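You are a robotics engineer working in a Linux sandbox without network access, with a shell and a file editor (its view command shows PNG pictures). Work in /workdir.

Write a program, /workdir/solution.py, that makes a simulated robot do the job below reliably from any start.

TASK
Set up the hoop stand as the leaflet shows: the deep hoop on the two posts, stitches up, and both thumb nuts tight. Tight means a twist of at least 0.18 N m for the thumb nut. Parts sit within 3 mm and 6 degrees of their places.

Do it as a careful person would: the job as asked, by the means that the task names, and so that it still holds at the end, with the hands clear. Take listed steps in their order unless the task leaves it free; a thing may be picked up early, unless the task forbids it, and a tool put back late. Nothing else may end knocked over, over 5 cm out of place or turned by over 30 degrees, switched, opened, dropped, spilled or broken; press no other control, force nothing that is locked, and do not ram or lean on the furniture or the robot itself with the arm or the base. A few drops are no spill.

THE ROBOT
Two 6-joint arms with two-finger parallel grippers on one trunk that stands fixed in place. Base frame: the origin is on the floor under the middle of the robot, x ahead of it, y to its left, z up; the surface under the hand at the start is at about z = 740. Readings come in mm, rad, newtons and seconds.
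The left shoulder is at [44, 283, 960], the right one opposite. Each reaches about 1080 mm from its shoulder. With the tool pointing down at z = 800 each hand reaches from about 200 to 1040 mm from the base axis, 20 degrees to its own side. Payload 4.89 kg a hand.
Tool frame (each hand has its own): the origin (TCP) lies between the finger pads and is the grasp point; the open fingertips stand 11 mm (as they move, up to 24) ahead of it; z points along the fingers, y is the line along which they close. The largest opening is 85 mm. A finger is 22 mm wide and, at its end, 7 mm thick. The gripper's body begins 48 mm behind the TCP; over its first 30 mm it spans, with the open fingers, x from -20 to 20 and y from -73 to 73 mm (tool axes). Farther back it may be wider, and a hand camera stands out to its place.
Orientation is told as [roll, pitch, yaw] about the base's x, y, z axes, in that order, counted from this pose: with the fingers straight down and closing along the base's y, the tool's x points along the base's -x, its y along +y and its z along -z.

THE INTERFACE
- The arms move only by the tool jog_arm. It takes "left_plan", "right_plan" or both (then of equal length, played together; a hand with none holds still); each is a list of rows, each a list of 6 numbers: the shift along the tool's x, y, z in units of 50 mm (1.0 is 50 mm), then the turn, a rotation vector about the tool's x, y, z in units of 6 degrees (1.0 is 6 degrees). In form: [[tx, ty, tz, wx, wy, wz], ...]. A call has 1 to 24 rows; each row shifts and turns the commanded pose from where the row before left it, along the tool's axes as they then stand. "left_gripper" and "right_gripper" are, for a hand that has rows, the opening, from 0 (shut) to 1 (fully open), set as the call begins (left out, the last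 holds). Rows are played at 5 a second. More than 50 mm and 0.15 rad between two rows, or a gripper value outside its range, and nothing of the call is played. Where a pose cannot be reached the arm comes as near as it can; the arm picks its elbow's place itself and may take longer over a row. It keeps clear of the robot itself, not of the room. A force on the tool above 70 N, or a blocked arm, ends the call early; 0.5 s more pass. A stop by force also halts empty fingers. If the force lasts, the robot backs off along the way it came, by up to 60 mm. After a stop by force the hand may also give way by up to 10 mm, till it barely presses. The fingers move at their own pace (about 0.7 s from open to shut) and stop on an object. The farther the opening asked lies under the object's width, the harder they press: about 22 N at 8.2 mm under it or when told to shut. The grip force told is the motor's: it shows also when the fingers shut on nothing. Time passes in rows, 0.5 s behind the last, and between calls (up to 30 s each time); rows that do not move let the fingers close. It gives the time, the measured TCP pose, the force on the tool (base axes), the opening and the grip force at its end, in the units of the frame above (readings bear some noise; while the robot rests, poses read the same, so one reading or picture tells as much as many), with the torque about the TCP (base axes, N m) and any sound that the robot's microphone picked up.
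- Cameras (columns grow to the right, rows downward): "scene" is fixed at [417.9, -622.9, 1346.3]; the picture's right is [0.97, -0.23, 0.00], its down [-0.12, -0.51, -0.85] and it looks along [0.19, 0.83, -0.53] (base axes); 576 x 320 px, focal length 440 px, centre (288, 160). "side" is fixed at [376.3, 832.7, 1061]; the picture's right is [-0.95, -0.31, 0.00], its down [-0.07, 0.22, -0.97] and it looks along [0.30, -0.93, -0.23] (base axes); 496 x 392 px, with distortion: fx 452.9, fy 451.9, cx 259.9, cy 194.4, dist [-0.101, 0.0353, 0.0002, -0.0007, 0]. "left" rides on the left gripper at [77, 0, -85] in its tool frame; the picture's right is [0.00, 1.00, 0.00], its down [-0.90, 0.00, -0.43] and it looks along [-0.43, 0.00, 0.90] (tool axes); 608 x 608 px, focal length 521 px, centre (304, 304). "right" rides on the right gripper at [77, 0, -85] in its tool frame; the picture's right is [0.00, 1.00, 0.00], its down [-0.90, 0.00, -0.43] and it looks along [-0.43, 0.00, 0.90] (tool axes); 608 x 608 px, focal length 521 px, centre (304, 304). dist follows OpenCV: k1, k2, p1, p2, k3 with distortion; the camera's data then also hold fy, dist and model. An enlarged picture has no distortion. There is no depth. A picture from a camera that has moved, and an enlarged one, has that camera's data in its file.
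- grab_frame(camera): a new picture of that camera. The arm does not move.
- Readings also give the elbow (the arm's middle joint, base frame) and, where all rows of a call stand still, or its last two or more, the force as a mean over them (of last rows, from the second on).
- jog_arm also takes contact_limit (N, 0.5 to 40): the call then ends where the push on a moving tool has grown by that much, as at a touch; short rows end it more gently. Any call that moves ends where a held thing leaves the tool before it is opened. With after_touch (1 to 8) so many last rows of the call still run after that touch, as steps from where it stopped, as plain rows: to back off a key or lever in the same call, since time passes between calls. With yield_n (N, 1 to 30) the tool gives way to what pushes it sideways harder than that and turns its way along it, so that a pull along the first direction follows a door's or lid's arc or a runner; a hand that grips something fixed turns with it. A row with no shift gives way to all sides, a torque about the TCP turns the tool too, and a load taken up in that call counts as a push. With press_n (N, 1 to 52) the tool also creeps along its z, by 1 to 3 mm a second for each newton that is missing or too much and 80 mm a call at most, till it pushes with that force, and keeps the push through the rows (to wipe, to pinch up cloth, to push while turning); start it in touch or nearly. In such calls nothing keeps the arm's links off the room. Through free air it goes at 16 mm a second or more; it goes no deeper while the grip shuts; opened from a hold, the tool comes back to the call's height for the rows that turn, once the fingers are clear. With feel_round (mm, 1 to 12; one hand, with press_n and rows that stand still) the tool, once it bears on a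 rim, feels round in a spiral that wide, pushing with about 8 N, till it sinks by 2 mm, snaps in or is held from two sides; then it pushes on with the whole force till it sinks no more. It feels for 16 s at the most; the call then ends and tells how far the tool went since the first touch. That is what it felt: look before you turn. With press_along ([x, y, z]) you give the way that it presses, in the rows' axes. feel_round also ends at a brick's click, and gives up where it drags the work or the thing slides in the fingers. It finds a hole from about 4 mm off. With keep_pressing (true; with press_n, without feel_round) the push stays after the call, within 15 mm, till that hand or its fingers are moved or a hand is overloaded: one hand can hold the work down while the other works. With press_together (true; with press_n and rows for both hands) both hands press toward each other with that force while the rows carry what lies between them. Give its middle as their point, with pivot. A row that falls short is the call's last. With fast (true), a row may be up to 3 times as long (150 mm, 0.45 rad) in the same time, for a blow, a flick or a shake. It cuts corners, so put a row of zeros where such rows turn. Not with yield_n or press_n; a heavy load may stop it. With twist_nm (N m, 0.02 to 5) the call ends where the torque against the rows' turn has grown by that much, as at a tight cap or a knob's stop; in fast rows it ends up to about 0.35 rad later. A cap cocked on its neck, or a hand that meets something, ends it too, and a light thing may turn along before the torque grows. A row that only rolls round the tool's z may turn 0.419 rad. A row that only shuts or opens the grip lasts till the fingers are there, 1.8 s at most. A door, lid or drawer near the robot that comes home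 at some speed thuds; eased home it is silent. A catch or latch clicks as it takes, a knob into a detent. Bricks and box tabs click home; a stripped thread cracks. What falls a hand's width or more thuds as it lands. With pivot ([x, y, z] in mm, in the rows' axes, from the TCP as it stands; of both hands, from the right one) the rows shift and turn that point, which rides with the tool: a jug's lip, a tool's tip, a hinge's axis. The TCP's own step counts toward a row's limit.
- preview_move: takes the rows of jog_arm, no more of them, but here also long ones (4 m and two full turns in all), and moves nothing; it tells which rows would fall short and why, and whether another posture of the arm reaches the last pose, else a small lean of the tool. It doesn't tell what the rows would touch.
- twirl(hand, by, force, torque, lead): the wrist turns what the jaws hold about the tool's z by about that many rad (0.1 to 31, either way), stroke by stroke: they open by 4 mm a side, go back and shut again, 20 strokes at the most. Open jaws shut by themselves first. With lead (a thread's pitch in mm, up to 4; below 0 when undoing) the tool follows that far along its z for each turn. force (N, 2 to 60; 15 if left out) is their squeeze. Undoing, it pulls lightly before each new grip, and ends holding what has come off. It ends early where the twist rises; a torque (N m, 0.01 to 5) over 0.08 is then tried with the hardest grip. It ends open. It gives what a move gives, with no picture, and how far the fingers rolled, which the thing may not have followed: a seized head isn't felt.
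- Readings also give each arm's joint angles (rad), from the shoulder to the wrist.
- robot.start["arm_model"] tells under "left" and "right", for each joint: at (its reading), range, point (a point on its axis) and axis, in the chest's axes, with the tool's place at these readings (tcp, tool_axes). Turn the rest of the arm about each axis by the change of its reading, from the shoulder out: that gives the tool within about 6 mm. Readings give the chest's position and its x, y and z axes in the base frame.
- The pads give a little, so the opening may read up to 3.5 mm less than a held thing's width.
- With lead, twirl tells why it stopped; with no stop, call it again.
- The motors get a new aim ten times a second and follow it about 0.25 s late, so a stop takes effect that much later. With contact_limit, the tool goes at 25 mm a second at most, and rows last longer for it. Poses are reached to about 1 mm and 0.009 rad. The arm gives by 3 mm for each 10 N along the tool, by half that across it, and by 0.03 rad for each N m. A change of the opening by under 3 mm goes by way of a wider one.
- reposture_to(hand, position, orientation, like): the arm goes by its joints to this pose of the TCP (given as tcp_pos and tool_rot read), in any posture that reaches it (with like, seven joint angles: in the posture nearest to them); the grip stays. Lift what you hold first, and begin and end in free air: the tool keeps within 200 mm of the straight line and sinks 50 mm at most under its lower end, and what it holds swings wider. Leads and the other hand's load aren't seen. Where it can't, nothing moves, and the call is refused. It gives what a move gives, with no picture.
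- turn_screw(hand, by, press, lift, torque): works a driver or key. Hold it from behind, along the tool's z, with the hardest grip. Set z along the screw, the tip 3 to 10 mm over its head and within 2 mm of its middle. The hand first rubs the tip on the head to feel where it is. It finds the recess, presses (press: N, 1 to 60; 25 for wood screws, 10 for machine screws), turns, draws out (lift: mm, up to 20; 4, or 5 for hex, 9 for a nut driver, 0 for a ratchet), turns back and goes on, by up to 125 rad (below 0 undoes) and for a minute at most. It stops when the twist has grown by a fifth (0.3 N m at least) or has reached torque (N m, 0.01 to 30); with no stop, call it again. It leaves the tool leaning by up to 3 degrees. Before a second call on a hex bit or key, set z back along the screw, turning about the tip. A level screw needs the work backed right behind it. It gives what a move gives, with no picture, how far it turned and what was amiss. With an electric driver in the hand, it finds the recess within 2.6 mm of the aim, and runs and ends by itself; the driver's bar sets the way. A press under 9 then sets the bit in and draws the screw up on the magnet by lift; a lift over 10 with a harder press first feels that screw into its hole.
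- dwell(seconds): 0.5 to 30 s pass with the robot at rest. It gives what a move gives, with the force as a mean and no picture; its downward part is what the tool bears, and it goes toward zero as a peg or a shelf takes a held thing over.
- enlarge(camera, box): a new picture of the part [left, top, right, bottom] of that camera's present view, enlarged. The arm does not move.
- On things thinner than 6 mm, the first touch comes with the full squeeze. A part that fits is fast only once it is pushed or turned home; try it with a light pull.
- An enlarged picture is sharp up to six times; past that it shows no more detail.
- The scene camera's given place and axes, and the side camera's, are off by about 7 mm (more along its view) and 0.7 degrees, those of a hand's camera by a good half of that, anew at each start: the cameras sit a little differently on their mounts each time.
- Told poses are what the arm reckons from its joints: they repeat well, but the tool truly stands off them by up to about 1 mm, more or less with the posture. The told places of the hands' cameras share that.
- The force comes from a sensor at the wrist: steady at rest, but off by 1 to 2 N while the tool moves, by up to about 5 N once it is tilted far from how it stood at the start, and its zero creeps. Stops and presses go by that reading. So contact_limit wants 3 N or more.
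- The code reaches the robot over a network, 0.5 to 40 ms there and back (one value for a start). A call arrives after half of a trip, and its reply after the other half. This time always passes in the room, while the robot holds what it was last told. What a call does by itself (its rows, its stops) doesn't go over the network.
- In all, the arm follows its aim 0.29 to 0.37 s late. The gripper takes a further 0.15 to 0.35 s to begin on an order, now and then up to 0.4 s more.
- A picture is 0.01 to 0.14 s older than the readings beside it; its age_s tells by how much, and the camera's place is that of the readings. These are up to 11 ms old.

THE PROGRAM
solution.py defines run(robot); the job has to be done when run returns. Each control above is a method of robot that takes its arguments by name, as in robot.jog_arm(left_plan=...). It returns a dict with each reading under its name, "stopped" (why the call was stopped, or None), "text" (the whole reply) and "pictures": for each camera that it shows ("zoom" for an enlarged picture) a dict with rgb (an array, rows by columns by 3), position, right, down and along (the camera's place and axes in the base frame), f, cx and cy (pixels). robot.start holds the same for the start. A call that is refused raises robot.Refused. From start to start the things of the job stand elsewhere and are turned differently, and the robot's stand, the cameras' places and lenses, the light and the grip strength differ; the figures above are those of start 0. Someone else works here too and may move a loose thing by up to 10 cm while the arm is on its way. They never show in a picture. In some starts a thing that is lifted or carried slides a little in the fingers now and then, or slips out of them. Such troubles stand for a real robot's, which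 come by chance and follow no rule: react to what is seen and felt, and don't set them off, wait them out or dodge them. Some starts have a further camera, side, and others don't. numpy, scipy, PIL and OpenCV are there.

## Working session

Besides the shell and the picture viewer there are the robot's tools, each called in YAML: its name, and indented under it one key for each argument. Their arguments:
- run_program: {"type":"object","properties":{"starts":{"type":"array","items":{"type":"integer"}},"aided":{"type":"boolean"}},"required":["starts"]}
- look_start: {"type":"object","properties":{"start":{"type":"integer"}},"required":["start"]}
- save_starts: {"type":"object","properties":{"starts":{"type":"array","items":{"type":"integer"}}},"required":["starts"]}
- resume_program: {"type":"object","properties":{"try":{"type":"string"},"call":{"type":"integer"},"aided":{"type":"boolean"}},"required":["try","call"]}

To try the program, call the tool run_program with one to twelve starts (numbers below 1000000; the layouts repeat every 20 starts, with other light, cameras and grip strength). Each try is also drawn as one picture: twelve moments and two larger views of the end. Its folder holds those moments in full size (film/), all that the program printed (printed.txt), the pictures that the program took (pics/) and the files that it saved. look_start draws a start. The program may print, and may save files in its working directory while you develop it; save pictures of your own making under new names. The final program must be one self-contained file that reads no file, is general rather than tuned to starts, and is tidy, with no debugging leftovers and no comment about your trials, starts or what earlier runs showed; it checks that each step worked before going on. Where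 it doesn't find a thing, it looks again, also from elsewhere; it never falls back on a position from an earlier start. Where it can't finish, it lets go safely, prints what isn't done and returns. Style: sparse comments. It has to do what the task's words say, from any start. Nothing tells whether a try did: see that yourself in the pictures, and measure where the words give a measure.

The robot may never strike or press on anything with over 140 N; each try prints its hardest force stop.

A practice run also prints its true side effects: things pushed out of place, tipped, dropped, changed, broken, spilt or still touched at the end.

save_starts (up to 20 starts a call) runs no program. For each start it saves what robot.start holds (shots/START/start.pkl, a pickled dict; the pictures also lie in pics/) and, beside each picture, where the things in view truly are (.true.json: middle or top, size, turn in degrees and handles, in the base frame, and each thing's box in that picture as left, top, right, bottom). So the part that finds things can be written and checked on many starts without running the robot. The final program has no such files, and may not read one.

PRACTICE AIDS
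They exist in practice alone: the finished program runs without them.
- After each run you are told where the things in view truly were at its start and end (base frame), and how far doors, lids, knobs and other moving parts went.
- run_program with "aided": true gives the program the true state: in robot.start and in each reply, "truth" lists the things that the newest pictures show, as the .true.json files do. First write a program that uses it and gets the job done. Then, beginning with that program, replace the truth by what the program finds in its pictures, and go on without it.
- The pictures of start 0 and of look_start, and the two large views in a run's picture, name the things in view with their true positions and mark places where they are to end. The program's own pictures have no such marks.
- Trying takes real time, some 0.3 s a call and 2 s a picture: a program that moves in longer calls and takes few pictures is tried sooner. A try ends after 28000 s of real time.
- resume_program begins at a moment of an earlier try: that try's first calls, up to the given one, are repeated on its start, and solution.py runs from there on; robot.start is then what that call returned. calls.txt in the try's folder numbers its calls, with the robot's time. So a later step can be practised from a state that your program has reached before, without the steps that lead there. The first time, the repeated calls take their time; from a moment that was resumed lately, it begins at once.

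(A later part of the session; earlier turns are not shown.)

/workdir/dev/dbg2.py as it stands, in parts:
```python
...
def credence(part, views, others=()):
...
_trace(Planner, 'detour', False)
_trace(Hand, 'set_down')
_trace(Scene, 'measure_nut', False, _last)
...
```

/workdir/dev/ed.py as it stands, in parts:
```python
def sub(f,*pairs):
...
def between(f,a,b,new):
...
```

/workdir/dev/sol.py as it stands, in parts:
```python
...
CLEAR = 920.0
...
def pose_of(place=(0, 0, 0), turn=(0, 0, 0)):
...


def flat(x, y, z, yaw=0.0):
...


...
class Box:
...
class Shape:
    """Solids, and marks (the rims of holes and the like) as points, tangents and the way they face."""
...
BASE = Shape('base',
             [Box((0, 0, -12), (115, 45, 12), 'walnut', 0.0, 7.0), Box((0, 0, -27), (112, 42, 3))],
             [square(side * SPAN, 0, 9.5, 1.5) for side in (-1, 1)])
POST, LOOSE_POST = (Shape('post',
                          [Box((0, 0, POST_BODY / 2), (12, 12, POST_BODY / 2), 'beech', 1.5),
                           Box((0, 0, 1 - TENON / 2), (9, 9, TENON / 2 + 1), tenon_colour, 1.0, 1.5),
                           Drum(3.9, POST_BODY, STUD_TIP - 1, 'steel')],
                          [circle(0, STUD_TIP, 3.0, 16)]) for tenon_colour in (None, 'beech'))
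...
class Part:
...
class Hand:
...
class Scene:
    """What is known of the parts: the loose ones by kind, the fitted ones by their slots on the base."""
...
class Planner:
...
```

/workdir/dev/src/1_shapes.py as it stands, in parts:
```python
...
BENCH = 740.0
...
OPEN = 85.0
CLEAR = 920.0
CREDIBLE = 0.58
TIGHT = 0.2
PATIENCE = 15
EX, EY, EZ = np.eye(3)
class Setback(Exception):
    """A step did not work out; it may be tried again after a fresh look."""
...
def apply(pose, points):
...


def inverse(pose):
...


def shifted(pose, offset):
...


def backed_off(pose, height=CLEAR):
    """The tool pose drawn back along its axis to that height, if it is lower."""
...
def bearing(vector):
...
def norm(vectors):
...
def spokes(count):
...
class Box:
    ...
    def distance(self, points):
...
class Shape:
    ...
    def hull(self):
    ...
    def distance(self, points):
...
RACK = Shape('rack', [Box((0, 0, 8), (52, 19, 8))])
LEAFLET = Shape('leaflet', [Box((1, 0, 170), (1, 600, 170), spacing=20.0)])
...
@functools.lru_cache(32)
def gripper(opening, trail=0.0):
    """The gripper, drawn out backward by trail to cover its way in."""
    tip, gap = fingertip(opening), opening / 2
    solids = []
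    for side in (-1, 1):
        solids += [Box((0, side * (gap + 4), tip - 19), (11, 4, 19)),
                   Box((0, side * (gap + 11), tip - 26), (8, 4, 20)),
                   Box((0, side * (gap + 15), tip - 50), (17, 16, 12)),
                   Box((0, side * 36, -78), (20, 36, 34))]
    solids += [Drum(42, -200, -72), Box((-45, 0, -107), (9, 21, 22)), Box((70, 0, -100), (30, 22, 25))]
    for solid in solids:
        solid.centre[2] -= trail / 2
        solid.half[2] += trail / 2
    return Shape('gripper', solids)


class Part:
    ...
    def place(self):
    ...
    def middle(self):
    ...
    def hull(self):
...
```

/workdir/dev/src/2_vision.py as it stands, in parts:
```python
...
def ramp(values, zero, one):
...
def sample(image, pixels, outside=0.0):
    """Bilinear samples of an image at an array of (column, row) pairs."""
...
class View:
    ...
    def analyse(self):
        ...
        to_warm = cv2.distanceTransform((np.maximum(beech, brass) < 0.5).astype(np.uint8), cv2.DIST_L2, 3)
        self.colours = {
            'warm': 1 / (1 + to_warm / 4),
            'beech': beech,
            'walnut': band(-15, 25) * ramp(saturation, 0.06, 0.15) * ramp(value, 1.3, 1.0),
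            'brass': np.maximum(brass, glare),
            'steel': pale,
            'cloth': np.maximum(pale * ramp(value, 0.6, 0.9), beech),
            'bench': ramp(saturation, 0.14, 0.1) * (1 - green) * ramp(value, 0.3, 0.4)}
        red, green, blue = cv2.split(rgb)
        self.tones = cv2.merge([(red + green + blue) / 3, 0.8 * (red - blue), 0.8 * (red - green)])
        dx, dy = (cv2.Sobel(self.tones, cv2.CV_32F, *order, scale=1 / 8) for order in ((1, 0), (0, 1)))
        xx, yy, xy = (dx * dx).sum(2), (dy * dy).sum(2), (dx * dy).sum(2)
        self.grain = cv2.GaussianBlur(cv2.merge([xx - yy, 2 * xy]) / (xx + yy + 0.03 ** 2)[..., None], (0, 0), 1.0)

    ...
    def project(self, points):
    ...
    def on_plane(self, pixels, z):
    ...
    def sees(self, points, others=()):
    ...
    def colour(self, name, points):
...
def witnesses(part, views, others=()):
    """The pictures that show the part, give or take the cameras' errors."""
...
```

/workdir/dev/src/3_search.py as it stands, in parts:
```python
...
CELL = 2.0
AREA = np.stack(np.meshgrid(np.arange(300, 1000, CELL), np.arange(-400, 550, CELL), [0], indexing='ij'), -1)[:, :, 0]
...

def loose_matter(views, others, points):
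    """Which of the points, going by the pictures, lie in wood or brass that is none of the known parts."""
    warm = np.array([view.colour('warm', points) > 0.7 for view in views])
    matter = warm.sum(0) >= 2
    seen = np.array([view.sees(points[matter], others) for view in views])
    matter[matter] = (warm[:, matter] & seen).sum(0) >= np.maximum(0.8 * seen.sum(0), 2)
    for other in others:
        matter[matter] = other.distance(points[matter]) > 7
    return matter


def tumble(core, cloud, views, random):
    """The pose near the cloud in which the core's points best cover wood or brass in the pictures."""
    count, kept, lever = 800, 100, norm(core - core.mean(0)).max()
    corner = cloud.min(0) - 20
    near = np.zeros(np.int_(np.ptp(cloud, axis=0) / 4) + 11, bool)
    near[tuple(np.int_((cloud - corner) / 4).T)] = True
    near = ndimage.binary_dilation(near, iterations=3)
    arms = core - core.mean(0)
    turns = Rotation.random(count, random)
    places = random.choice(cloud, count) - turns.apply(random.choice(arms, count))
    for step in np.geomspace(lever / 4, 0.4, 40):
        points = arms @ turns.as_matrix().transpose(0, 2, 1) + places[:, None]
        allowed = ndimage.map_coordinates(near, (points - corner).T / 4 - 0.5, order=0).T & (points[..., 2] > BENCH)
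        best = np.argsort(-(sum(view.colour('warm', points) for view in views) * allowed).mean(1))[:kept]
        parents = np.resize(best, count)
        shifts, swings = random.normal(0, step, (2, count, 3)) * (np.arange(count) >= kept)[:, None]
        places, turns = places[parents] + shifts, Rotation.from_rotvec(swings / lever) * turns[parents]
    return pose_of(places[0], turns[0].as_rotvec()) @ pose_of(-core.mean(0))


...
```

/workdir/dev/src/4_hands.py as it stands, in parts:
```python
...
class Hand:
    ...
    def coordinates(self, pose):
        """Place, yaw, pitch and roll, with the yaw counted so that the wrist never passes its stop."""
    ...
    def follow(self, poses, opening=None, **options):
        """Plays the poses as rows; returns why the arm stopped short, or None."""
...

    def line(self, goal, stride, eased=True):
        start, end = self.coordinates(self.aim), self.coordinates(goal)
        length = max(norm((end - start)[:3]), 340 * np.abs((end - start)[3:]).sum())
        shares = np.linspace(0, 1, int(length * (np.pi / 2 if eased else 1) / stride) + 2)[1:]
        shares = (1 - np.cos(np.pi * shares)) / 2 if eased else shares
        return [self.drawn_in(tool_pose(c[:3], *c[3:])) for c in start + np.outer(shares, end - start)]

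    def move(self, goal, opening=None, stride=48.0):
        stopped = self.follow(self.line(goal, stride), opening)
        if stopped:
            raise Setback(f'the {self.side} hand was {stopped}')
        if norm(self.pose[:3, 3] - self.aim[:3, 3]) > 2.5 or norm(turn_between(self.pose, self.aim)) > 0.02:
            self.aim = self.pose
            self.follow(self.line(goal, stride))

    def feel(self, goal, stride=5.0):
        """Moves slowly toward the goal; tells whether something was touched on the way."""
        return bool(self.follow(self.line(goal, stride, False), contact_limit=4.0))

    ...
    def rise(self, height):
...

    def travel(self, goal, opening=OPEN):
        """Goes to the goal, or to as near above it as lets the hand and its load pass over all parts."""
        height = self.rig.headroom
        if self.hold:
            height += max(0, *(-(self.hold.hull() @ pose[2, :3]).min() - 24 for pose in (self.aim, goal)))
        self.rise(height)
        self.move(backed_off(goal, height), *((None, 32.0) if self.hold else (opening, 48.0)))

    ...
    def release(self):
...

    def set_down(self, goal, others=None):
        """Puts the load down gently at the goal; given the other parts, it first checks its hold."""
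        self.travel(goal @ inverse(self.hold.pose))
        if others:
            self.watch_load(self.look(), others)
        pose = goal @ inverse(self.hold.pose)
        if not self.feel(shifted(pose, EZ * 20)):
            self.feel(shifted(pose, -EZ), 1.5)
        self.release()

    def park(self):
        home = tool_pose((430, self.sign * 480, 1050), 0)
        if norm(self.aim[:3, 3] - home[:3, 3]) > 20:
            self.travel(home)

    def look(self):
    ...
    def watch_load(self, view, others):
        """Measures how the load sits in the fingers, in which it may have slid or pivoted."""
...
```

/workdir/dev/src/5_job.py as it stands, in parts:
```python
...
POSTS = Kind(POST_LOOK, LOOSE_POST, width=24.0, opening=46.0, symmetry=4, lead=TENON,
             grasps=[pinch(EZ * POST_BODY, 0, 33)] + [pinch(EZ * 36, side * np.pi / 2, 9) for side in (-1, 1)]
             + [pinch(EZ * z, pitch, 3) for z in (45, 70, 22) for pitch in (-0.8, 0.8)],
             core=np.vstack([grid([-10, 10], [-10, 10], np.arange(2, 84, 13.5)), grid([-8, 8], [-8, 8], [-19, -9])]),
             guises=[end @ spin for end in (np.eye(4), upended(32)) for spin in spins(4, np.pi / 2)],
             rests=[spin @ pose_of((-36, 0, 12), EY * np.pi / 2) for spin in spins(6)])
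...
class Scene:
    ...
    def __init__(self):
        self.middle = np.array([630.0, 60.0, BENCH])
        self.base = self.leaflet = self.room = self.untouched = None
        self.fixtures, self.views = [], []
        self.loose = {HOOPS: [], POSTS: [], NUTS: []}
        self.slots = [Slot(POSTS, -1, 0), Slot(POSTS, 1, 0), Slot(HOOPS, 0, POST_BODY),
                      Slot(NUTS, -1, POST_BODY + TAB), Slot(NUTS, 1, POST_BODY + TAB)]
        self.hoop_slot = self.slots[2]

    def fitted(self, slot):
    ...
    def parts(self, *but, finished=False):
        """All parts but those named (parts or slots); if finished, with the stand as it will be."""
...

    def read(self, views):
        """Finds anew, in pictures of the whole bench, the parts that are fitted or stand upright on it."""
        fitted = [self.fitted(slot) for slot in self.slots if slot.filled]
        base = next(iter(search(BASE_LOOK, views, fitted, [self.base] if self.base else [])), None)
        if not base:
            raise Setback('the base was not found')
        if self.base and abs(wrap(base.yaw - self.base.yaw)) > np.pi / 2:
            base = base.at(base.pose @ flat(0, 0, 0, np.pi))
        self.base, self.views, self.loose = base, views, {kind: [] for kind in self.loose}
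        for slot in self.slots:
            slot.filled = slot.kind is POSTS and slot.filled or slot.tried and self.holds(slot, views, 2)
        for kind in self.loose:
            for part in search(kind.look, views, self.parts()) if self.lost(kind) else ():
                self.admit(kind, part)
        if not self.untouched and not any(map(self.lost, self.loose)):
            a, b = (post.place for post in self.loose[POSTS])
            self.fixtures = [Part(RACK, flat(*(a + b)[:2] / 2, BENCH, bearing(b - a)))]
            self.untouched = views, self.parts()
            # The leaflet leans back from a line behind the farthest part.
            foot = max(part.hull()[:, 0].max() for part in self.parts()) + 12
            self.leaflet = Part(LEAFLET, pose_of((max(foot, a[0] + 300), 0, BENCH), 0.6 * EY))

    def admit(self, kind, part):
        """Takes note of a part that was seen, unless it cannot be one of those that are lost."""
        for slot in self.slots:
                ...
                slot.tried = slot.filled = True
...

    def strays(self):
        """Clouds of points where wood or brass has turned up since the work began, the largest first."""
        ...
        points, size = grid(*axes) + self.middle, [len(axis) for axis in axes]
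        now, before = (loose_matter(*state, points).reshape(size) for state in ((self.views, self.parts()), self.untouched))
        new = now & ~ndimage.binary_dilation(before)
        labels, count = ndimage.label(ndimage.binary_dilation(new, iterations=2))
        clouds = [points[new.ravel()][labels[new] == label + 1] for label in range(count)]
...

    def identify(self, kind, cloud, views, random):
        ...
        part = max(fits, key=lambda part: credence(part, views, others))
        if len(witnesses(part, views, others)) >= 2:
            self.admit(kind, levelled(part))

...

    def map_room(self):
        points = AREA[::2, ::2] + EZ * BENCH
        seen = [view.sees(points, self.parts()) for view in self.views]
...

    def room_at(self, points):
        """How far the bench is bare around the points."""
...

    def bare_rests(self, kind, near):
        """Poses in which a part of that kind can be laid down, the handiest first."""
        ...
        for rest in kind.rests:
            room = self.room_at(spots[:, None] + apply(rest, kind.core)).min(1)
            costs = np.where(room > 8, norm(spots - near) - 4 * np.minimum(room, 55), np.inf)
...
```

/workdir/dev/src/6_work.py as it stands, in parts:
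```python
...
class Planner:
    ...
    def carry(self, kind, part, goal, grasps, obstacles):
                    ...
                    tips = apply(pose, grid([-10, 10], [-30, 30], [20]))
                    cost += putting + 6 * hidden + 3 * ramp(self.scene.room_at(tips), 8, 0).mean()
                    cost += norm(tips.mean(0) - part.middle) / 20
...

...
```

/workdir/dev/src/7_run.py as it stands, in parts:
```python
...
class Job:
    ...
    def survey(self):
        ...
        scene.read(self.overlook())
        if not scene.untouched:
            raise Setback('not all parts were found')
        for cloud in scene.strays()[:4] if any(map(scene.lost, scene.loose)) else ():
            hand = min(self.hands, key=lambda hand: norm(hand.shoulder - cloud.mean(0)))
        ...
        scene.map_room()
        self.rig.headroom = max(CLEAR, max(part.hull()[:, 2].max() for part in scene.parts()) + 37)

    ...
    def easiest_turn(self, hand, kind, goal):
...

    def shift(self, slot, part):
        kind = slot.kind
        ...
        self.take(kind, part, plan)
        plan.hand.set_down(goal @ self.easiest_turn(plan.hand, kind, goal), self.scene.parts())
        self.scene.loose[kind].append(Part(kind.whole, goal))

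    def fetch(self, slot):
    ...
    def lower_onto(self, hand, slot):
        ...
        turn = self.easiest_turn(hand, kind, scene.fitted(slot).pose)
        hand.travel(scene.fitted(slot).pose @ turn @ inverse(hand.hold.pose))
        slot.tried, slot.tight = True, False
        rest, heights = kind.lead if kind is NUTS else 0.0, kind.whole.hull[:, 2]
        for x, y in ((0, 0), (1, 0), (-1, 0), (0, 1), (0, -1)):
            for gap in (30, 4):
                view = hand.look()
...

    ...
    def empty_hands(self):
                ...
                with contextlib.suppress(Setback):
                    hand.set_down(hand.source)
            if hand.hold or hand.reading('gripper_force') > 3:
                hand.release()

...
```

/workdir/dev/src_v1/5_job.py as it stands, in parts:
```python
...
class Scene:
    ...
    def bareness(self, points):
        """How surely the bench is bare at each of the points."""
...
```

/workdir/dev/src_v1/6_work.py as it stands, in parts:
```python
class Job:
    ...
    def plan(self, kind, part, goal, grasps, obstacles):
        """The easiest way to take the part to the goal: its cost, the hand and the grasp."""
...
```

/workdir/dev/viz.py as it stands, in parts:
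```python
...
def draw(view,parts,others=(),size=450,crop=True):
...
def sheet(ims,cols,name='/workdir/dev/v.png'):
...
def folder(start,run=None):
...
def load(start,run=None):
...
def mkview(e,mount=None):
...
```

run_program:
  starts: [7,8]
  aided: true

```text
start 7: the program ran to its end; ended at 978 s after 379 calls; force stops 0; side effects: none; picture: runs/015_start7/film.png
truly, at the start (base frame, mm): hoop stand base middle [692.0, -129.0, 755.0], turned -31.0 degrees; square post middle [525.0, 18.0, 803.0], turned -90.0 degrees; square post middle [525.0, -38.0, 803.0], turned -90.0 degrees; deep embroidery hoop middle [642.0, 147.0, 748.0], turned -19.0 degrees; thumb nut middle [588.0, 13.0, 747.0], turned -16.0 degrees; thumb nut middle [526.0, -101.0, 747.0], turned -92.0 degrees; notched arm middle [640.0, -327.0, 750.0], turned -180.0 degrees; notched arm middle [640.0, -269.0, 750.0], turned -180.0 degrees; red tape gun middle [664.0, 352.0, 769.0], turned 10.0 degrees; swift foot middle [685.0, -495.0, 789.0], turned -90.0 degrees; skein swift leaflet middle [934.0, -475.0, 873.0], turned -90.0 degrees; hoop stand leaflet middle [934.0, 20.0, 873.0], turned -90.0 degrees; bearing ring middle [515.0, -410.0, 745.0], turned -90.0 degrees; bearing ring middle [515.0, -480.0, 745.0], turned -90.0 degrees; swift knob middle [515.0, -553.0, 752.0], turned -90.0 degrees; swift peg middle [685.0, -675.0, 786.0], turned -90.0 degrees
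truly, at the end (base frame, mm): hoop stand base middle [692.0, -129.0, 755.0], turned -31.0 degrees; square post middle [767.0, -174.0, 813.0], turned 149.0 degrees; square post middle [582.0, -47.0, 752.0], turned 147.0 degrees; deep embroidery hoop middle [642.0, 147.0, 748.0], turned -19.0 degrees; thumb nut middle [588.0, 13.0, 747.0], turned -17.0 degrees; thumb nut middle [526.0, -101.0, 747.0], turned -92.0 degrees; bearing ring middle [515.0, -480.0, 745.0], turned -90.0 degrees; swift knob middle [515.0, -553.0, 752.0], turned -90.0 degrees; bearing ring middle [515.0, -410.0, 745.0], turned -90.0 degrees; brown carton back bottom flap middle [536.0, 560.0, 751.0], turned to 0.0 degrees (shut 90.0, open 0.0); brown carton right bottom flap middle [540.0, 530.0, 744.0], turned to -0.0 degrees (shut 90.0, open 0.0); swift peg middle [535.0, -675.0, 786.0], turned -90.0 degrees; swift peg middle [585.0, -675.0, 786.0], turned -90.0 degrees; brown carton right wall middle [620.0, 530.0, 744.0], turned to 2.0 degrees (shut 90.0, open 0.0); brown carton back wall middle [620.0, 560.0, 751.0], turned to 178.0 degrees (shut 90.0, open 0.0); swift peg middle [635.0, -675.0, 786.0], turned -90.0 degrees
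truly, parts that move: brown carton back bottom flap turns from 90 (shut) to 0 (open) degrees: 0 at the start, 0 to 0 on the way, 0 at the end; brown carton right bottom flap turns from 90 (shut) to 0 (open) degrees: -0 at the start, -0 to -0 on the way, -0 at the end; brown carton right wall turns from 90 (shut) to 0 (open) degrees: 2 at the start, 2 to 2 on the way, 2 at the end; brown carton back wall turns from 90 (shut) to 0 (open) degrees: 178 at the start, 178 to 178 on the way, 178 at the end; brown carton front bottom flap turns from 90 (shut) to 0 (open) degrees: 0 at the start, 0 to 0 on the way, 0 at the end; brown carton left bottom flap turns from 90 (shut) to 0 (open) degrees: 0 at the start, 0 to 0 on the way, 0 at the end; brown carton back top flap turns from 90 (shut) to 0 (open) degrees: 0 at the start, 0 to 0 on the way, 0 at the end; brown carton left wall turns from 90 (shut) to 0 (open) degrees: 2 at the start, 2 to 2 on the way, 2 at the end
Setback: the right hand was made to drop it.
Setback: the right hand was made to drop it.
Setback: there is no way to get at the post.
Setback: there is no way to get at the post.
solution.py:1294: UserWarning: Gimbal lock detected. Setting third angle to zero since it is not possible to uniquely determine all angles.
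  self.shift(slot, part)
Setback: there is no way to get at the post.
Setback: there is no way to get at the post.
Setback: there is no way to get at the post.
Setback: there is no way to get at the post.
Not done: a post is not in its place.
Not done: a hoop is not in its place.
Not done: a thumb nut is not in its place.
Not done: a thumb nut is not in its place.

start 8: the program ran to its end; ended at 987 s after 397 calls; force stops 0; side effects: hs post1 on the floor; picture: runs/015_start8/film.png
truly, at the start (base frame, mm): hoop stand base middle [640.0, -57.0, 755.0], turned -98.0 degrees; square post middle [525.0, 18.0, 803.0], turned -90.0 degrees; square post middle [525.0, -38.0, 803.0], turned -90.0 degrees; deep embroidery hoop middle [626.0, 163.0, 748.0], turned 5.0 degrees; thumb nut middle [499.0, -172.0, 747.0], turned -156.0 degrees; thumb nut middle [464.0, -3.0, 747.0], turned -179.0 degrees; notched arm middle [640.0, -327.0, 750.0], turned -180.0 degrees; bearing ring middle [515.0, -410.0, 745.0], turned -90.0 degrees; notched arm middle [640.0, -269.0, 750.0], turned -180.0 degrees; bearing ring middle [515.0, -480.0, 745.0], turned -90.0 degrees; swift foot middle [685.0, -495.0, 789.0], turned -90.0 degrees; swift knob middle [515.0, -553.0, 752.0], turned -90.0 degrees; red tape gun middle [664.0, 352.0, 769.0], turned 10.0 degrees; swift peg middle [585.0, -675.0, 786.0], turned -90.0 degrees; swift peg middle [535.0, -675.0, 786.0], turned -90.0 degrees; swift peg middle [635.0, -675.0, 786.0], turned -90.0 degrees
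truly, at the end (base frame, mm): hoop stand base middle [640.0, -57.0, 755.0], turned -98.0 degrees; square post middle [628.0, -143.0, 813.0], turned -98.0 degrees; square post middle [241.0, -172.0, 12.0], turned -49.0 degrees; deep embroidery hoop middle [626.0, 163.0, 748.0], turned 5.0 degrees; thumb nut middle [499.0, -172.0, 747.0], turned -156.0 degrees; thumb nut middle [464.0, -3.0, 747.0], turned -179.0 degrees; bearing ring middle [515.0, -480.0, 745.0], turned -90.0 degrees; swift knob middle [515.0, -553.0, 752.0], turned -90.0 degrees; bearing ring middle [515.0, -410.0, 745.0], turned -90.0 degrees; brown carton back bottom flap middle [536.0, 560.0, 751.0], turned to 0.0 degrees (shut 90.0, open 0.0); brown carton right bottom flap middle [540.0, 530.0, 744.0], turned to -0.0 degrees (shut 90.0, open 0.0); swift peg middle [535.0, -675.0, 786.0], turned -90.0 degrees; swift peg middle [585.0, -675.0, 786.0], turned -90.0 degrees; brown carton right wall middle [620.0, 530.0, 744.0], turned to 2.0 degrees (shut 90.0, open 0.0); brown carton back wall middle [620.0, 560.0, 751.0], turned to 178.0 degrees (shut 90.0, open 0.0); swift foot middle [685.0, -495.0, 789.0], turned -90.0 degrees
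truly, parts that move: brown carton back bottom flap turns from 90 (shut) to 0 (open) degrees: 0 at the start, 0 to 0 on the way, 0 at the end; brown carton right bottom flap turns from 90 (shut) to 0 (open) degrees: -0 at the start, -0 to -0 on the way, -0 at the end; brown carton right wall turns from 90 (shut) to 0 (open) degrees: 2 at the start, 2 to 2 on the way, 2 at the end; brown carton back wall turns from 90 (shut) to 0 (open) degrees: 178 at the start, 178 to 178 on the way, 178 at the end; brown carton front bottom flap turns from 90 (shut) to 0 (open) degrees: 0 at the start, 0 to 0 on the way, 0 at the end; brown carton left bottom flap turns from 90 (shut) to 0 (open) degrees: 0 at the start, 0 to 0 on the way, 0 at the end; brown carton back top flap turns from 90 (shut) to 0 (open) degrees: 0 at the start, 0 to 0 on the way, 0 at the end; brown carton left wall turns from 90 (shut) to 0 (open) degrees: 2 at the start, 2 to 2 on the way, 2 at the end
Setback: the right hand was made to drop it.
Setback: a post was not found.
Setback: a post was not found.
Setback: there is no way to get at the post.
Setback: a post was not found.
Setback: there is no way to get at the post.
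Setback: a post was not found.
Not done: a post is not in its place.
Not done: a hoop is not in its place.
Not done: a thumb nut is not in its place.
Not done: a thumb nut is not in its place.
```

```bash
cd /workdir; cat > dev/lg <<'E'
#!/bin/sh
grep -v -e '^  #' -e '^  view' -e '^< track' -e '^< watch' -e '^> survey' -e '^> fill' -e '^< holds True' -e 'lower_onto  ' -e '^< lower' -e '^< calib' -e '^> identify' /workdir/runs/$1/log.txt | cut -c1-${2:-330}
E
chmod +x dev/lg; dev/lg 015_start7 | head -32; echo; dev/lg 015_start8 | grep -v '< read' | head -36
```

```text
< read  b[690.2, -129.4, 769.9] r[0.0, -0.0, 2.605]; h[639.2, 142.5, 740.2] r[-0.0, -0.0, 2.807]; p[523.9, -37.6, 760.1] r[-0.0, 0.0, -0.015]; p[524.0, 18.4, 760.1] r[0.0, 0.0, 0.001]; t[586.8, 12.9, 740.0] r[-0.0, 0.0, -0.0]; t[524.4, -101.0, 740.1] r[-0.0, 0.0, 0.0] filled 00000 TRUE  (20 s)
< fit (8.362, right, [0.0, 0.0, 75.4] z[0.0, 0.0, -1.0])  
< fit (8.506, right, [0.0, 0.0, 75.4] z[0.0, 0.0, -1.0])  
> take  post p[523.9, -37.6, 760.1] r[-0.0, 0.0, -0.015] (8.362, right, [0.0, 0.0, 75.4] z[0.0, 0.0, -1.0])
!! DROP post [524.6 -37.8 992.4]
!! lower_onto the right hand was made to drop it 
< read  b[690.2, -129.2, 769.9] r[0.0, -0.0, 2.606]; h[639.3, 142.7, 740.1] r[-0.0, -0.0, 2.808]; p[524.0, 18.5, 760.1] r[-0.0, 0.0, -0.005]; t[586.7, 13.3, 740.0] r[-0.0, 0.0, -0.0]; t[524.5, -100.9, 740.1] r[-0.0, 0.0, 0.0] filled 00000 TRUE post [582, -47, 752] y147 t90 (20 s)
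< strays [6 from 1019@[569.0, -50.0, 772.0]] 1019@[569.0, -50.0, 772.0] 39@[424.0, 181.0, 772.0] 22@[500.0, -3.0, 930.0] 15@[421.0, 69.0, 793.0] 8@[805.0, 306.0, 760.0] 6@[535.0, -291.0, 798.0] 
< identify  v40 p[557.7, -83.2, 752.2] r[-0.814, -1.568, -1.334] [0.73  nan 0.85] lost 0 (5 s)
< fit (8.502, right, [0.0, 0.0, 75.4] z[0.0, 0.0, -1.0])  
< fit (inf, None, None)  
> take  post p[524.0, 18.5, 760.1] r[-0.0, 0.0, -0.005] (8.502, right, [0.0, 0.0, 75.4] z[0.0, 0.0, -1.0])
!! DROP post [ 683.6 -107.1  992. ]
!! lower_onto the right hand was made to drop it 
< read  b[690.2, -129.3, 770.0] r[0.0, -0.0, 2.605]; h[639.3, 142.6, 740.3] r[-0.0, -0.0, 2.808]; t[586.7, 13.3, 740.0] r[0.0, 0.0, -0.0]; t[524.4, -100.8, 740.1] r[-0.0, 0.0, 0.0] filled 00000 TRUE post [582, -47, 752] y147 t90 (23 s)
< strays [31 from 3359@[611.0, -286.0, 844.0]] 3359@[611.0, -286.0, 844.0] 2158@[416.0, 167.0, 793.0] 1114@[566.0, -52.0, 776.0] 555@[645.0, -78.0, 829.0] 452@[652.0, 341.0, 787.0] 165@[800.0, 309.0, 783.0] 
< identify  v55 p[540.7, -325.3, 760.6] r[1.513, 0.659, 1.568] [0.29  nan 0.73] lost 2 (6 s)
< identify  v60 p[401.8, 195.0, 753.7] r[-1.596, 1.021, -2.987] [0.16  nan 0.74] lost 2 (6 s)
< identify  v65 p[557.4, -83.3, 752.5] r[1.569, -0.004, 2.564] [0.72  nan 0.85] lost 1 (6 s)
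< identify  v70 p[645.8, -78.3, 790.2] r[-0.002, -0.001, -2.752] [0.87  nan 0.97] lost 0 (6 s)
< fit (inf, None, None)  
< fit (9.622, right, [0.0, 0.0, 75.4] z[0.0, 0.0, -1.0])  
> take  post p[646.1, -78.5, 790.1] r[-0.0, -0.0, -2.752] (9.622, right, [0.0, 0.0, 75.4] z[0.0, 0.0, -1.0])
< fit (inf, None, None)  
> shift  post+1 p[557.4, -83.4, 752.0] r[1.571, -0.0, 2.564]
!! detour there is no way to get at the post 
< read  b[690.3, -129.3, 770.1] r[-0.0, -0.0, 2.606]; h[639.2, 142.5, 740.3] r[-0.0, -0.0, 2.808]; t[586.7, 13.2, 740.0] r[0.0, 0.0, -0.0]; t[524.5, -100.9, 740.1] r[-0.0, 0.0, 0.0] filled 10000 TRUE post [582, -47, 752] y147 t90 (24 s)
< strays [11 from 961@[570.0, -51.0, 768.0]] 961@[570.0, -51.0, 768.0] 175@[743.0, -162.0, 855.0] 82@[522.0, 20.0, 783.0] 64@[424.0, 55.0, 806.0] 39@[550.0, -27.0, 837.0] 28@[425.0, 182.0, 773.0] 
< identify  v89 p[557.6, -83.1, 752.3] r[-1.57, 0.006, -0.578] [0.82  nan 0.85] lost 0 (6 s)
< fit (inf, None, None)  
> shift  post+1 p[557.5, -83.3, 752.0] r[-1.571, 0.0, -0.578]
!! detour there is no way to get at the post 

< fit (8.777, right, [0.0, 0.0, 75.4] z[0.0, 0.0, -1.0])  
< fit (8.901, left, [0.0, 0.0, 75.4] z[0.0, 0.0, -1.0])  
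> take  post p[524.8, -37.0, 760.1] r[-0.0, 0.0, -0.03] (8.777, right, [0.0, 0.0, 75.4] z[0.0, 0.0, -1.0])
!! DROP post [524.7 -35.5 991.7]
!! lower_onto the right hand was made to drop it 
< strays [8 from 101@[520.0, -38.0, 782.0]] 101@[520.0, -38.0, 782.0] 22@[407.0, 67.0, 844.0] 17@[395.0, 190.0, 828.0] 17@[428.0, 224.0, 766.0] 12@[434.0, 153.0, 752.0] 9@[389.0, -49.0, 847.0] 
< identify  v40 p[520.0, -27.6, 792.1] r[-3.016, -0.187, -1.722] [0.41  nan 0.88] lost 1 (5 s)
< identify  v45 p[408.1, 55.0, 883.4] r[-2.946, -0.029, 0.394] [0.01  nan 0.3 ] lost 1 (5 s)
< identify  v50 p[402.0, 167.0, 881.5] r[2.725, -0.228, 3.126] [0.    nan 0.52] lost 1 (5 s)
< identify  v55 p[443.6, 197.0, 805.9] r[2.465, -0.225, -2.829] [0.    nan 0.38] lost 1 (6 s)
< fit (8.878, left, [0.0, 0.0, 75.4] z[0.0, 0.0, -1.0])  
> take  post p[524.5, 19.0, 760.1] r[0.0, 0.0, 0.018] (8.878, left, [0.0, 0.0, 75.4] z[0.0, 0.0, -1.0])
!! fill a post was not found 
< strays [12 from 97@[521.0, -38.0, 782.0]] 97@[521.0, -38.0, 782.0] 89@[415.0, 206.0, 789.0] 88@[520.0, 19.0, 785.0] 37@[393.0, 62.0, 874.0] 31@[622.0, -130.0, 870.0] 14@[454.0, -243.0, 784.0] 
< identify  v74 p[519.5, -36.0, 791.7] r[3.08, 0.121, 1.544] [0.28  nan 0.8 ] lost 1 (6 s)
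< identify  v79 p[411.3, 230.7, 751.1] r[-0.601, 0.073, -3.048] [0.13  nan 0.76] lost 1 (7 s)
< identify  v84 p[524.2, 25.6, 731.3] r[-0.11, 0.107, 2.377] [0.17  nan 0.61] lost 1 (6 s)
< identify  v89 p[390.9, 55.5, 860.1] r[0.052, -0.147, -1.715] [0.11  nan 0.56] lost 1 (6 s)
!! fill a post was not found 
< strays [34 from 2159@[566.0, -299.0, 792.0]] 2159@[566.0, -299.0, 792.0] 1307@[377.0, 24.0, 845.0] 888@[725.0, -251.0, 781.0] 581@[386.0, -194.0, 845.0] 559@[424.0, -248.0, 776.0] 502@[656.0, 388.0, 788.0] 
< identify  v102 p[624.9, -322.8, 754.4] r[1.575, 0.322, -1.551] [0.72  nan 0.81] lost 0 (7 s)
< fit (inf, None, None)  
> shift  post+1 p[625.0, -322.8, 755.5] r[1.575, 0.322, -1.551]
!! detour there is no way to get at the post 
< strays [21 from 3142@[409.0, 7.0, 819.0]] 3142@[409.0, 7.0, 819.0] 2255@[430.0, 341.0, 813.0] 1699@[620.0, -258.0, 839.0] 868@[770.0, 335.0, 774.0] 230@[524.0, -8.0, 784.0] 191@[785.0, 149.0, 863.0] 
< identify  v115 p[376.2, 0.7, 783.6] r[-0.58, 1.294, 0.878] [0.06  nan 0.64] lost 1 (8 s)
< identify  v120 p[433.8, 315.8, 746.6] r[-1.515, -0.734, 0.255] [0.13  nan 0.65] lost 1 (7 s)
< identify  v125 p[721.0, -264.0, 761.2] r[0.254, -0.385, -1.219] [0.09  nan 0.54] lost 1 (7 s)
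< identify  v130 p[759.5, 353.3, 758.6] r[-1.224, 0.668, 2.343] [0.2   nan 0.62] lost 1 (7 s)
!! fill a post was not found 
< strays [29 from 5800@[392.0, 284.0, 842.0]] 5800@[392.0, 284.0, 842.0] 2826@[660.0, -264.0, 808.0] 1178@[699.0, 322.0, 820.0] 586@[385.0, -128.0, 845.0] 404@[368.0, 27.0, 836.0] 293@[437.0, -194.0, 835.0] 
< identify  v143 p[374.3, 260.6, 762.8] r[0.303, 0.508, -1.074] [0.4   nan 0.64] lost 1 (7 s)
< identify  v148 p[696.1, -255.3, 798.7] r[-2.201, -0.187, -1.626] [0.35  nan 0.41] lost 0 (7 s)
< fit (inf, None, None)  
> shift  post+1 p[696.1, -255.2, 804.6] r[-2.201, -0.187, -1.626]
!! detour there is no way to get at the post 
```

```bash
cd /workdir/dev; cat >> viz.py <<'E'

class FR:
    def __init__(s,k): s.readings=pickle.load(open(f'/workdir/shots/{k%20}/start.pkl','rb'));s.headroom=CLEAR
def pk(f):
    out=[]
    with open(f,'rb') as f:
        while True:
            try: out.append(pickle.load(f))
            except EOFError: return out
def restore(start,run,k):
    """Scene after the k-th read (first read is redone, later one is restored)."""
    import sol
    L=load(start,run);S=pk(folder(start,run)+'/states.pkl');sc=Scene()
    def put(st):
        sc.views=[mkview(L[i]) for i in st['views']];sc.middle=st['middle'];sc.base=Part(BASE,st['base'])
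        for t,v in zip(sc.slots,st['slots']): t.tried,t.filled,t.tight=v
        for kind in sc.loose: sc.loose[kind]=[Part(getattr(sol,n),p) for n,p in st['loose'][kind.name]]
    put(S[0]);sc.note_surroundings()
    if k: put(S[k])
    rig=FR(start);return sc,Planner(sc,[Hand(rig,x) for x in('left','right')]),L,S[k]['views'][-1]
E
python3 - <<'E'
from viz import *
L=load(7,15)
R=Part(Shape('rack',[Box((0,0,8),(52,19,8),'beech')]),flat(524,-9.6,740,np.pi/2))
P=Part(LOOSE_POST,pose_of((557.5,-83.3,752),Rotation.from_euler('xyz',[-1.571,0,-0.578]).as_rotvec()))
sheet([draw(mkview(L[i]),[R,P],size=460) for i in (89,91,93)],3)
E
```

```text
(no output)
```

View /workdir/dev/v.png

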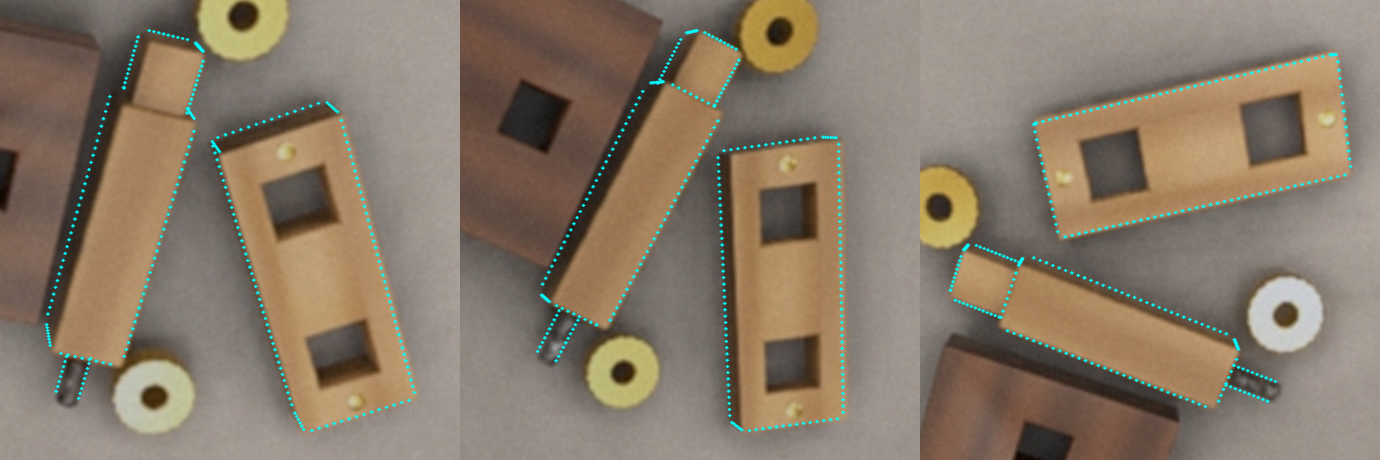

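```bash
cd /workdir/dev; python3 - <<'E'
from ed import *
sub('2_vision.py',"'bench': ramp(saturation, 0.14, 0.1) * (1 - green) * ramp(value, 0.3, 0.4)}","'bench': np.maximum(ramp(saturation, 0.16, 0.12), green) * ramp(value, 0.3, 0.4)}")
between('3_search.py','def loose_matter','def tumble','''def on_map(chart, points):
    """Looks the points up in a chart that has a value for each cell of AREA."""
    return sample(chart.astype(np.float32), (points - AREA[0, 0])[..., 1::-1] / CELL)


def bare_share(views, others):
    """For each cell of the bench, the share of the pictures that see it in which it is bare."""
    points = AREA + EZ * BENCH
    seen = [view.sees(points, others) for view in views]
    return (sum(view.colour('bench', points) * mask for view, mask in zip(views, seen)) + 1e-3) / (sum(seen) + 1e-3)


def loose_matter(views, others, backdrop, points):
    """Which of the points lie in wood or brass that is no known part, and shows against what was bare bench."""
    warm = np.array([view.colour('warm', points) > 0.7 for view in views])
    matter = warm.sum(0) >= 2
    seen = np.array([view.sees(points[matter], others) for view in views])
    plain = np.array([on_map(backdrop, view.on_plane(view.project(points[matter]), BENCH)) > 0.9 for view in views])
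    warm = warm[:, matter] & seen
    matter[matter] = (warm.sum(0) >= 0.8 * seen.sum(0)) & ((warm & plain).sum(0) >= 2)
    for other in others:
        matter[matter] = other.distance(points[matter]) > 7
    return matter


''')
between('5_job.py','        if not self.untouched and','    def admit','''        if self.leaflet:
            self.map_room()

    def note_surroundings(self):
        """Notes what else is on the bench, while all parts are still loose."""
        if any(map(self.lost, self.loose)):
            raise Setback('not all parts were found')
        a, b = (post.place for post in self.loose[POSTS])
        self.fixtures = [Part(RACK, flat(*(a + b)[:2] / 2, BENCH, bearing(b - a)))]
        # The leaflet leans back from a line behind the parts.
        foot = max(a[0] + 300, *(part.hull()[:, 0].max() + 12 for part in self.parts()))
        self.leaflet = Part(LEAFLET, pose_of((foot, 0, BENCH), 0.6 * EY))
        share = self.map_room()
        self.backdrop = ndimage.binary_erosion(ndimage.binary_closing(share > 0.7, iterations=2), iterations=2)
        self.backdrop &= (AREA[..., 0] < foot + 30) & (AREA[..., 0] > a[0] - 110)
        taken = ndimage.binary_opening(share < 0.3, iterations=3) & (AREA[..., 0] > a[0] - 40)
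        taken = AREA[::5, ::5][taken[::5, ::5]] + EZ * BENCH
        taken = taken[np.min([part.distance(taken) for part in self.parts()], 0) > 20]
        self.clutter = np.vstack([taken + EZ * z for z in (20, 40, 60)])

    def map_room(self):
        """Charts how far the bench is bare around each cell; returns the chart of bareness."""
        share = bare_share(self.views, self.parts())
        bare = (share > 0.4) & (AREA[..., 0] < self.leaflet.place[0])
        for part in self.parts():
            bare &= part.distance(AREA + EZ * part.middle[2]) > 0
        self.room = ndimage.distance_transform_edt(np.pad(bare, 1))[1:-1, 1:-1] * CELL
        return share

''')
between('5_job.py','        now, before =','        labels, count','''        new = loose_matter(self.views, self.parts(), self.backdrop, points).reshape(size)
''')
between('5_job.py','''    def map_room(self):
        points''','    def bare_rests','')
sub('5_job.py','self.room = self.untouched = None','self.backdrop = self.clutter = self.room = None',
'room = self.room_at(spots[:, None] + apply(rest, kind.core)).min(1)','room = on_map(self.room, spots[:, None] + apply(rest, kind.core)).min(1)',
'''        if len(witnesses(part, views, others)) >= 2:
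''','''        if credence(part, views, others) > CREDIBLE and len(witnesses(part, views, others)) >= 2:
''',
'''        if self.leaflet:
            self.map_room()
''','')
sub('6_work.py','self.scene.room_at(tips)','on_map(self.scene.room, tips)')
open('src/6_work.py','a').write('''
    def route(self, hand, end):
        """The poses by way of which the load gets to the end, no higher than it needs to clear everything."""
        obstacles = np.vstack([self.scene.obstacles(), self.scene.clutter])

        def free(pose):
            local = apply(inverse(pose), obstacles[norm(obstacles - pose[:3, 3]) < 210])
            return min(body.distance(local).min(initial=99) for body in (hand.hold, gripper(28))) > 12

        sidesteps = [0 * EZ, *60 * spokes(6)]
        choices = itertools.product((40, 65, 90, 120, 150, 190, 240), (0, 30, 60, 110), sidesteps)
        for back, above, aside in sorted(choices, key=lambda choice: choice[0] + choice[1] + norm(choice[2]) / 2):
            first, last = hand.aim @ pose_of(-EZ * back), shifted(end, EZ * above)
            poses = [first, shifted(first, aside), last]
            if all(free(pose) for a, b in zip(poses, poses[1:]) for pose in hand.line(a, b, 14.0, False)):
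                return [*poses, end]
        return [backed_off(hand.aim, self.scene.top() + 110), shifted(end, EZ * 110), end]
''')
sub('5_job.py','    def read(self','''    def top(self):
        return max(part.hull()[:, 2].max() for part in self.parts())

    def read(self''')
between('4_hands.py','    def set_down(','    def park','')
between('4_hands.py','    def travel(','    def grip','''    def travel(self, goal, opening=OPEN):
        """Goes to the goal, or to as near above it as lets the empty hand pass over all parts."""
        self.rise(self.rig.headroom)
        self.move(backed_off(goal, self.rig.headroom), opening)

''')
sub('4_hands.py','''    def line(self, goal, stride, eased=True):
        start, end = self.coordinates(self.aim), self.coordinates(goal)''','''    def line(self, start, end, stride, eased=True):
        start, end = self.coordinates(start), self.coordinates(end)''',
'stopped = self.follow(self.line(goal, stride), opening)','stopped = self.follow(self.line(self.aim, goal, stride), opening)',
'''            self.follow(self.line(goal, stride))''','''            self.follow(self.line(self.aim, goal, stride))''',
'self.line(goal, stride, False)','self.line(self.aim, goal, stride, False)')
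sub('7_run.py','''        if not scene.untouched:
            raise Setback('not all parts were found')
''','''        if not scene.leaflet:
            scene.note_surroundings()
''',
"max(CLEAR, max(part.hull()[:, 2].max() for part in scene.parts()) + 37)","max(CLEAR, scene.top() + 37)",
'''    def shift(self''','''    def bring(self, hand, goal):
        for pose in self.planner.route(hand, goal @ inverse(hand.hold.pose)):
            if not np.allclose(pose, hand.aim):
                hand.move(pose, stride=24.0)

    def set_down(self, hand, goal):
        """Lowers the load gently to the goal and lets go."""
        hand.feel(shifted(goal, -EZ) @ inverse(hand.hold.pose), 2.0)
        hand.release()

    def shift(self''',
'''        plan.hand.set_down(goal @ self.easiest_turn(plan.hand, kind, goal), self.scene.parts())
        self.scene.loose[kind].append(Part(kind.whole, goal))
''','''        goal = goal @ self.easiest_turn(plan.hand, kind, goal)
        self.bring(plan.hand, shifted(goal, EZ * HOVER))
        plan.hand.watch_load(plan.hand.look(), self.scene.parts())
        self.set_down(plan.hand, goal)
        self.scene.loose[kind].append(Part(kind.whole, goal))
        self.scene.map_room()
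''',
'''        hand.travel(scene.fitted(slot).pose @ turn @ inverse(hand.hold.pose))
''','''        self.bring(hand, shifted(scene.fitted(slot).pose @ turn, EZ * (kind.lead + HOVER)))
''',
'for gap in (30, 4)','for gap in (HOVER, 4)',
'''                    hand.set_down(hand.source)
''','''                    self.bring(hand, shifted(hand.source, EZ * 40))
                    self.set_down(hand, hand.source)
''')
sub('1_shapes.py','CLEAR = 920.0\n','CLEAR = 920.0\nHOVER = 26.0\n')
E
sed -i "s/_trace(Hand, 'set_down')/_trace(Job, 'set_down'); _trace(Planner, 'route', False, lambda r, s, h, e: '%s' % [p[:3, 3].round().tolist() for p in r])/; 1i import warnings; warnings.filterwarnings('ignore', message='Gimbal')" dbg2.py
sh build.sh; cat > t7.py <<'E'
from viz import *
ims=[]
for s,ks in ((7,(1,2,3,5)),(8,(1,3,4,5))):
  for k in ks:
    t=time.time();sc,pl,L,last=restore(s,15,k);t1=time.time()
    print(s,k,[(len(c),c.mean(0).round().tolist()) for c in sc.strays()[:5]],round(t1-t),round(time.time()-t1))
  g=np.dstack([sc.backdrop*120,np.minimum(sc.room*5,255),0*sc.room]).astype(np.uint8)
  for p in sc.clutter: g[int((p[0]-300)/2),int((p[1]+400)/2)]=(0,0,255)
  ims.append(g[::-1,::-1])
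sheet(ims,2)
E
export OMP_NUM_THREADS=1; python3 t7.py
```

```text
7 1 [(1604, [558.0, -34.0, 784.0]), (343, [483.0, -17.0, 900.0]), (138, [562.0, 165.0, 774.0]), (96, [711.0, 111.0, 771.0]), (23, [507.0, 24.0, 934.0])] 3 2
7 2 [(1538, [556.0, -42.0, 779.0]), (557, [645.0, -78.0, 829.0]), (171, [564.0, 161.0, 778.0]), (113, [708.0, 110.0, 772.0]), (97, [475.0, -28.0, 928.0])] 3 1
7 3 [(1501, [558.0, -36.0, 779.0]), (259, [483.0, -18.0, 897.0]), (180, [743.0, -162.0, 857.0]), (134, [561.0, 164.0, 774.0]), (100, [710.0, 111.0, 771.0])] 3 2
7 5 [(1515, [558.0, -39.0, 778.0]), (97, [649.0, 366.0, 791.0]), (95, [746.0, -164.0, 864.0]), (92, [563.0, 165.0, 771.0]), (87, [711.0, 113.0, 770.0])] 3 1
8 1 [(417, [528.0, -10.0, 786.0]), (164, [469.0, 3.0, 891.0]), (163, [699.0, 160.0, 775.0]), (109, [543.0, 147.0, 772.0]), (41, [503.0, -163.0, 770.0])] 3 2
8 3 [(359, [521.0, -5.0, 781.0]), (137, [699.0, 162.0, 773.0]), (127, [806.0, 321.0, 763.0]), (88, [541.0, 149.0, 771.0]), (72, [619.0, -127.0, 866.0])] 3 1
8 4 [(607, [783.0, 337.0, 774.0]), (507, [525.0, -7.0, 783.0]), (109, [499.0, 36.0, 919.0]), (104, [701.0, 164.0, 771.0]), (72, [464.0, 6.0, 788.0])] 3 2
8 5 [(497, [524.0, -6.0, 784.0]), (183, [670.0, 183.0, 773.0]), (123, [547.0, 152.0, 773.0]), (60, [744.0, 353.0, 763.0]), (32, [505.0, -163.0, 775.0])] 3 2
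```

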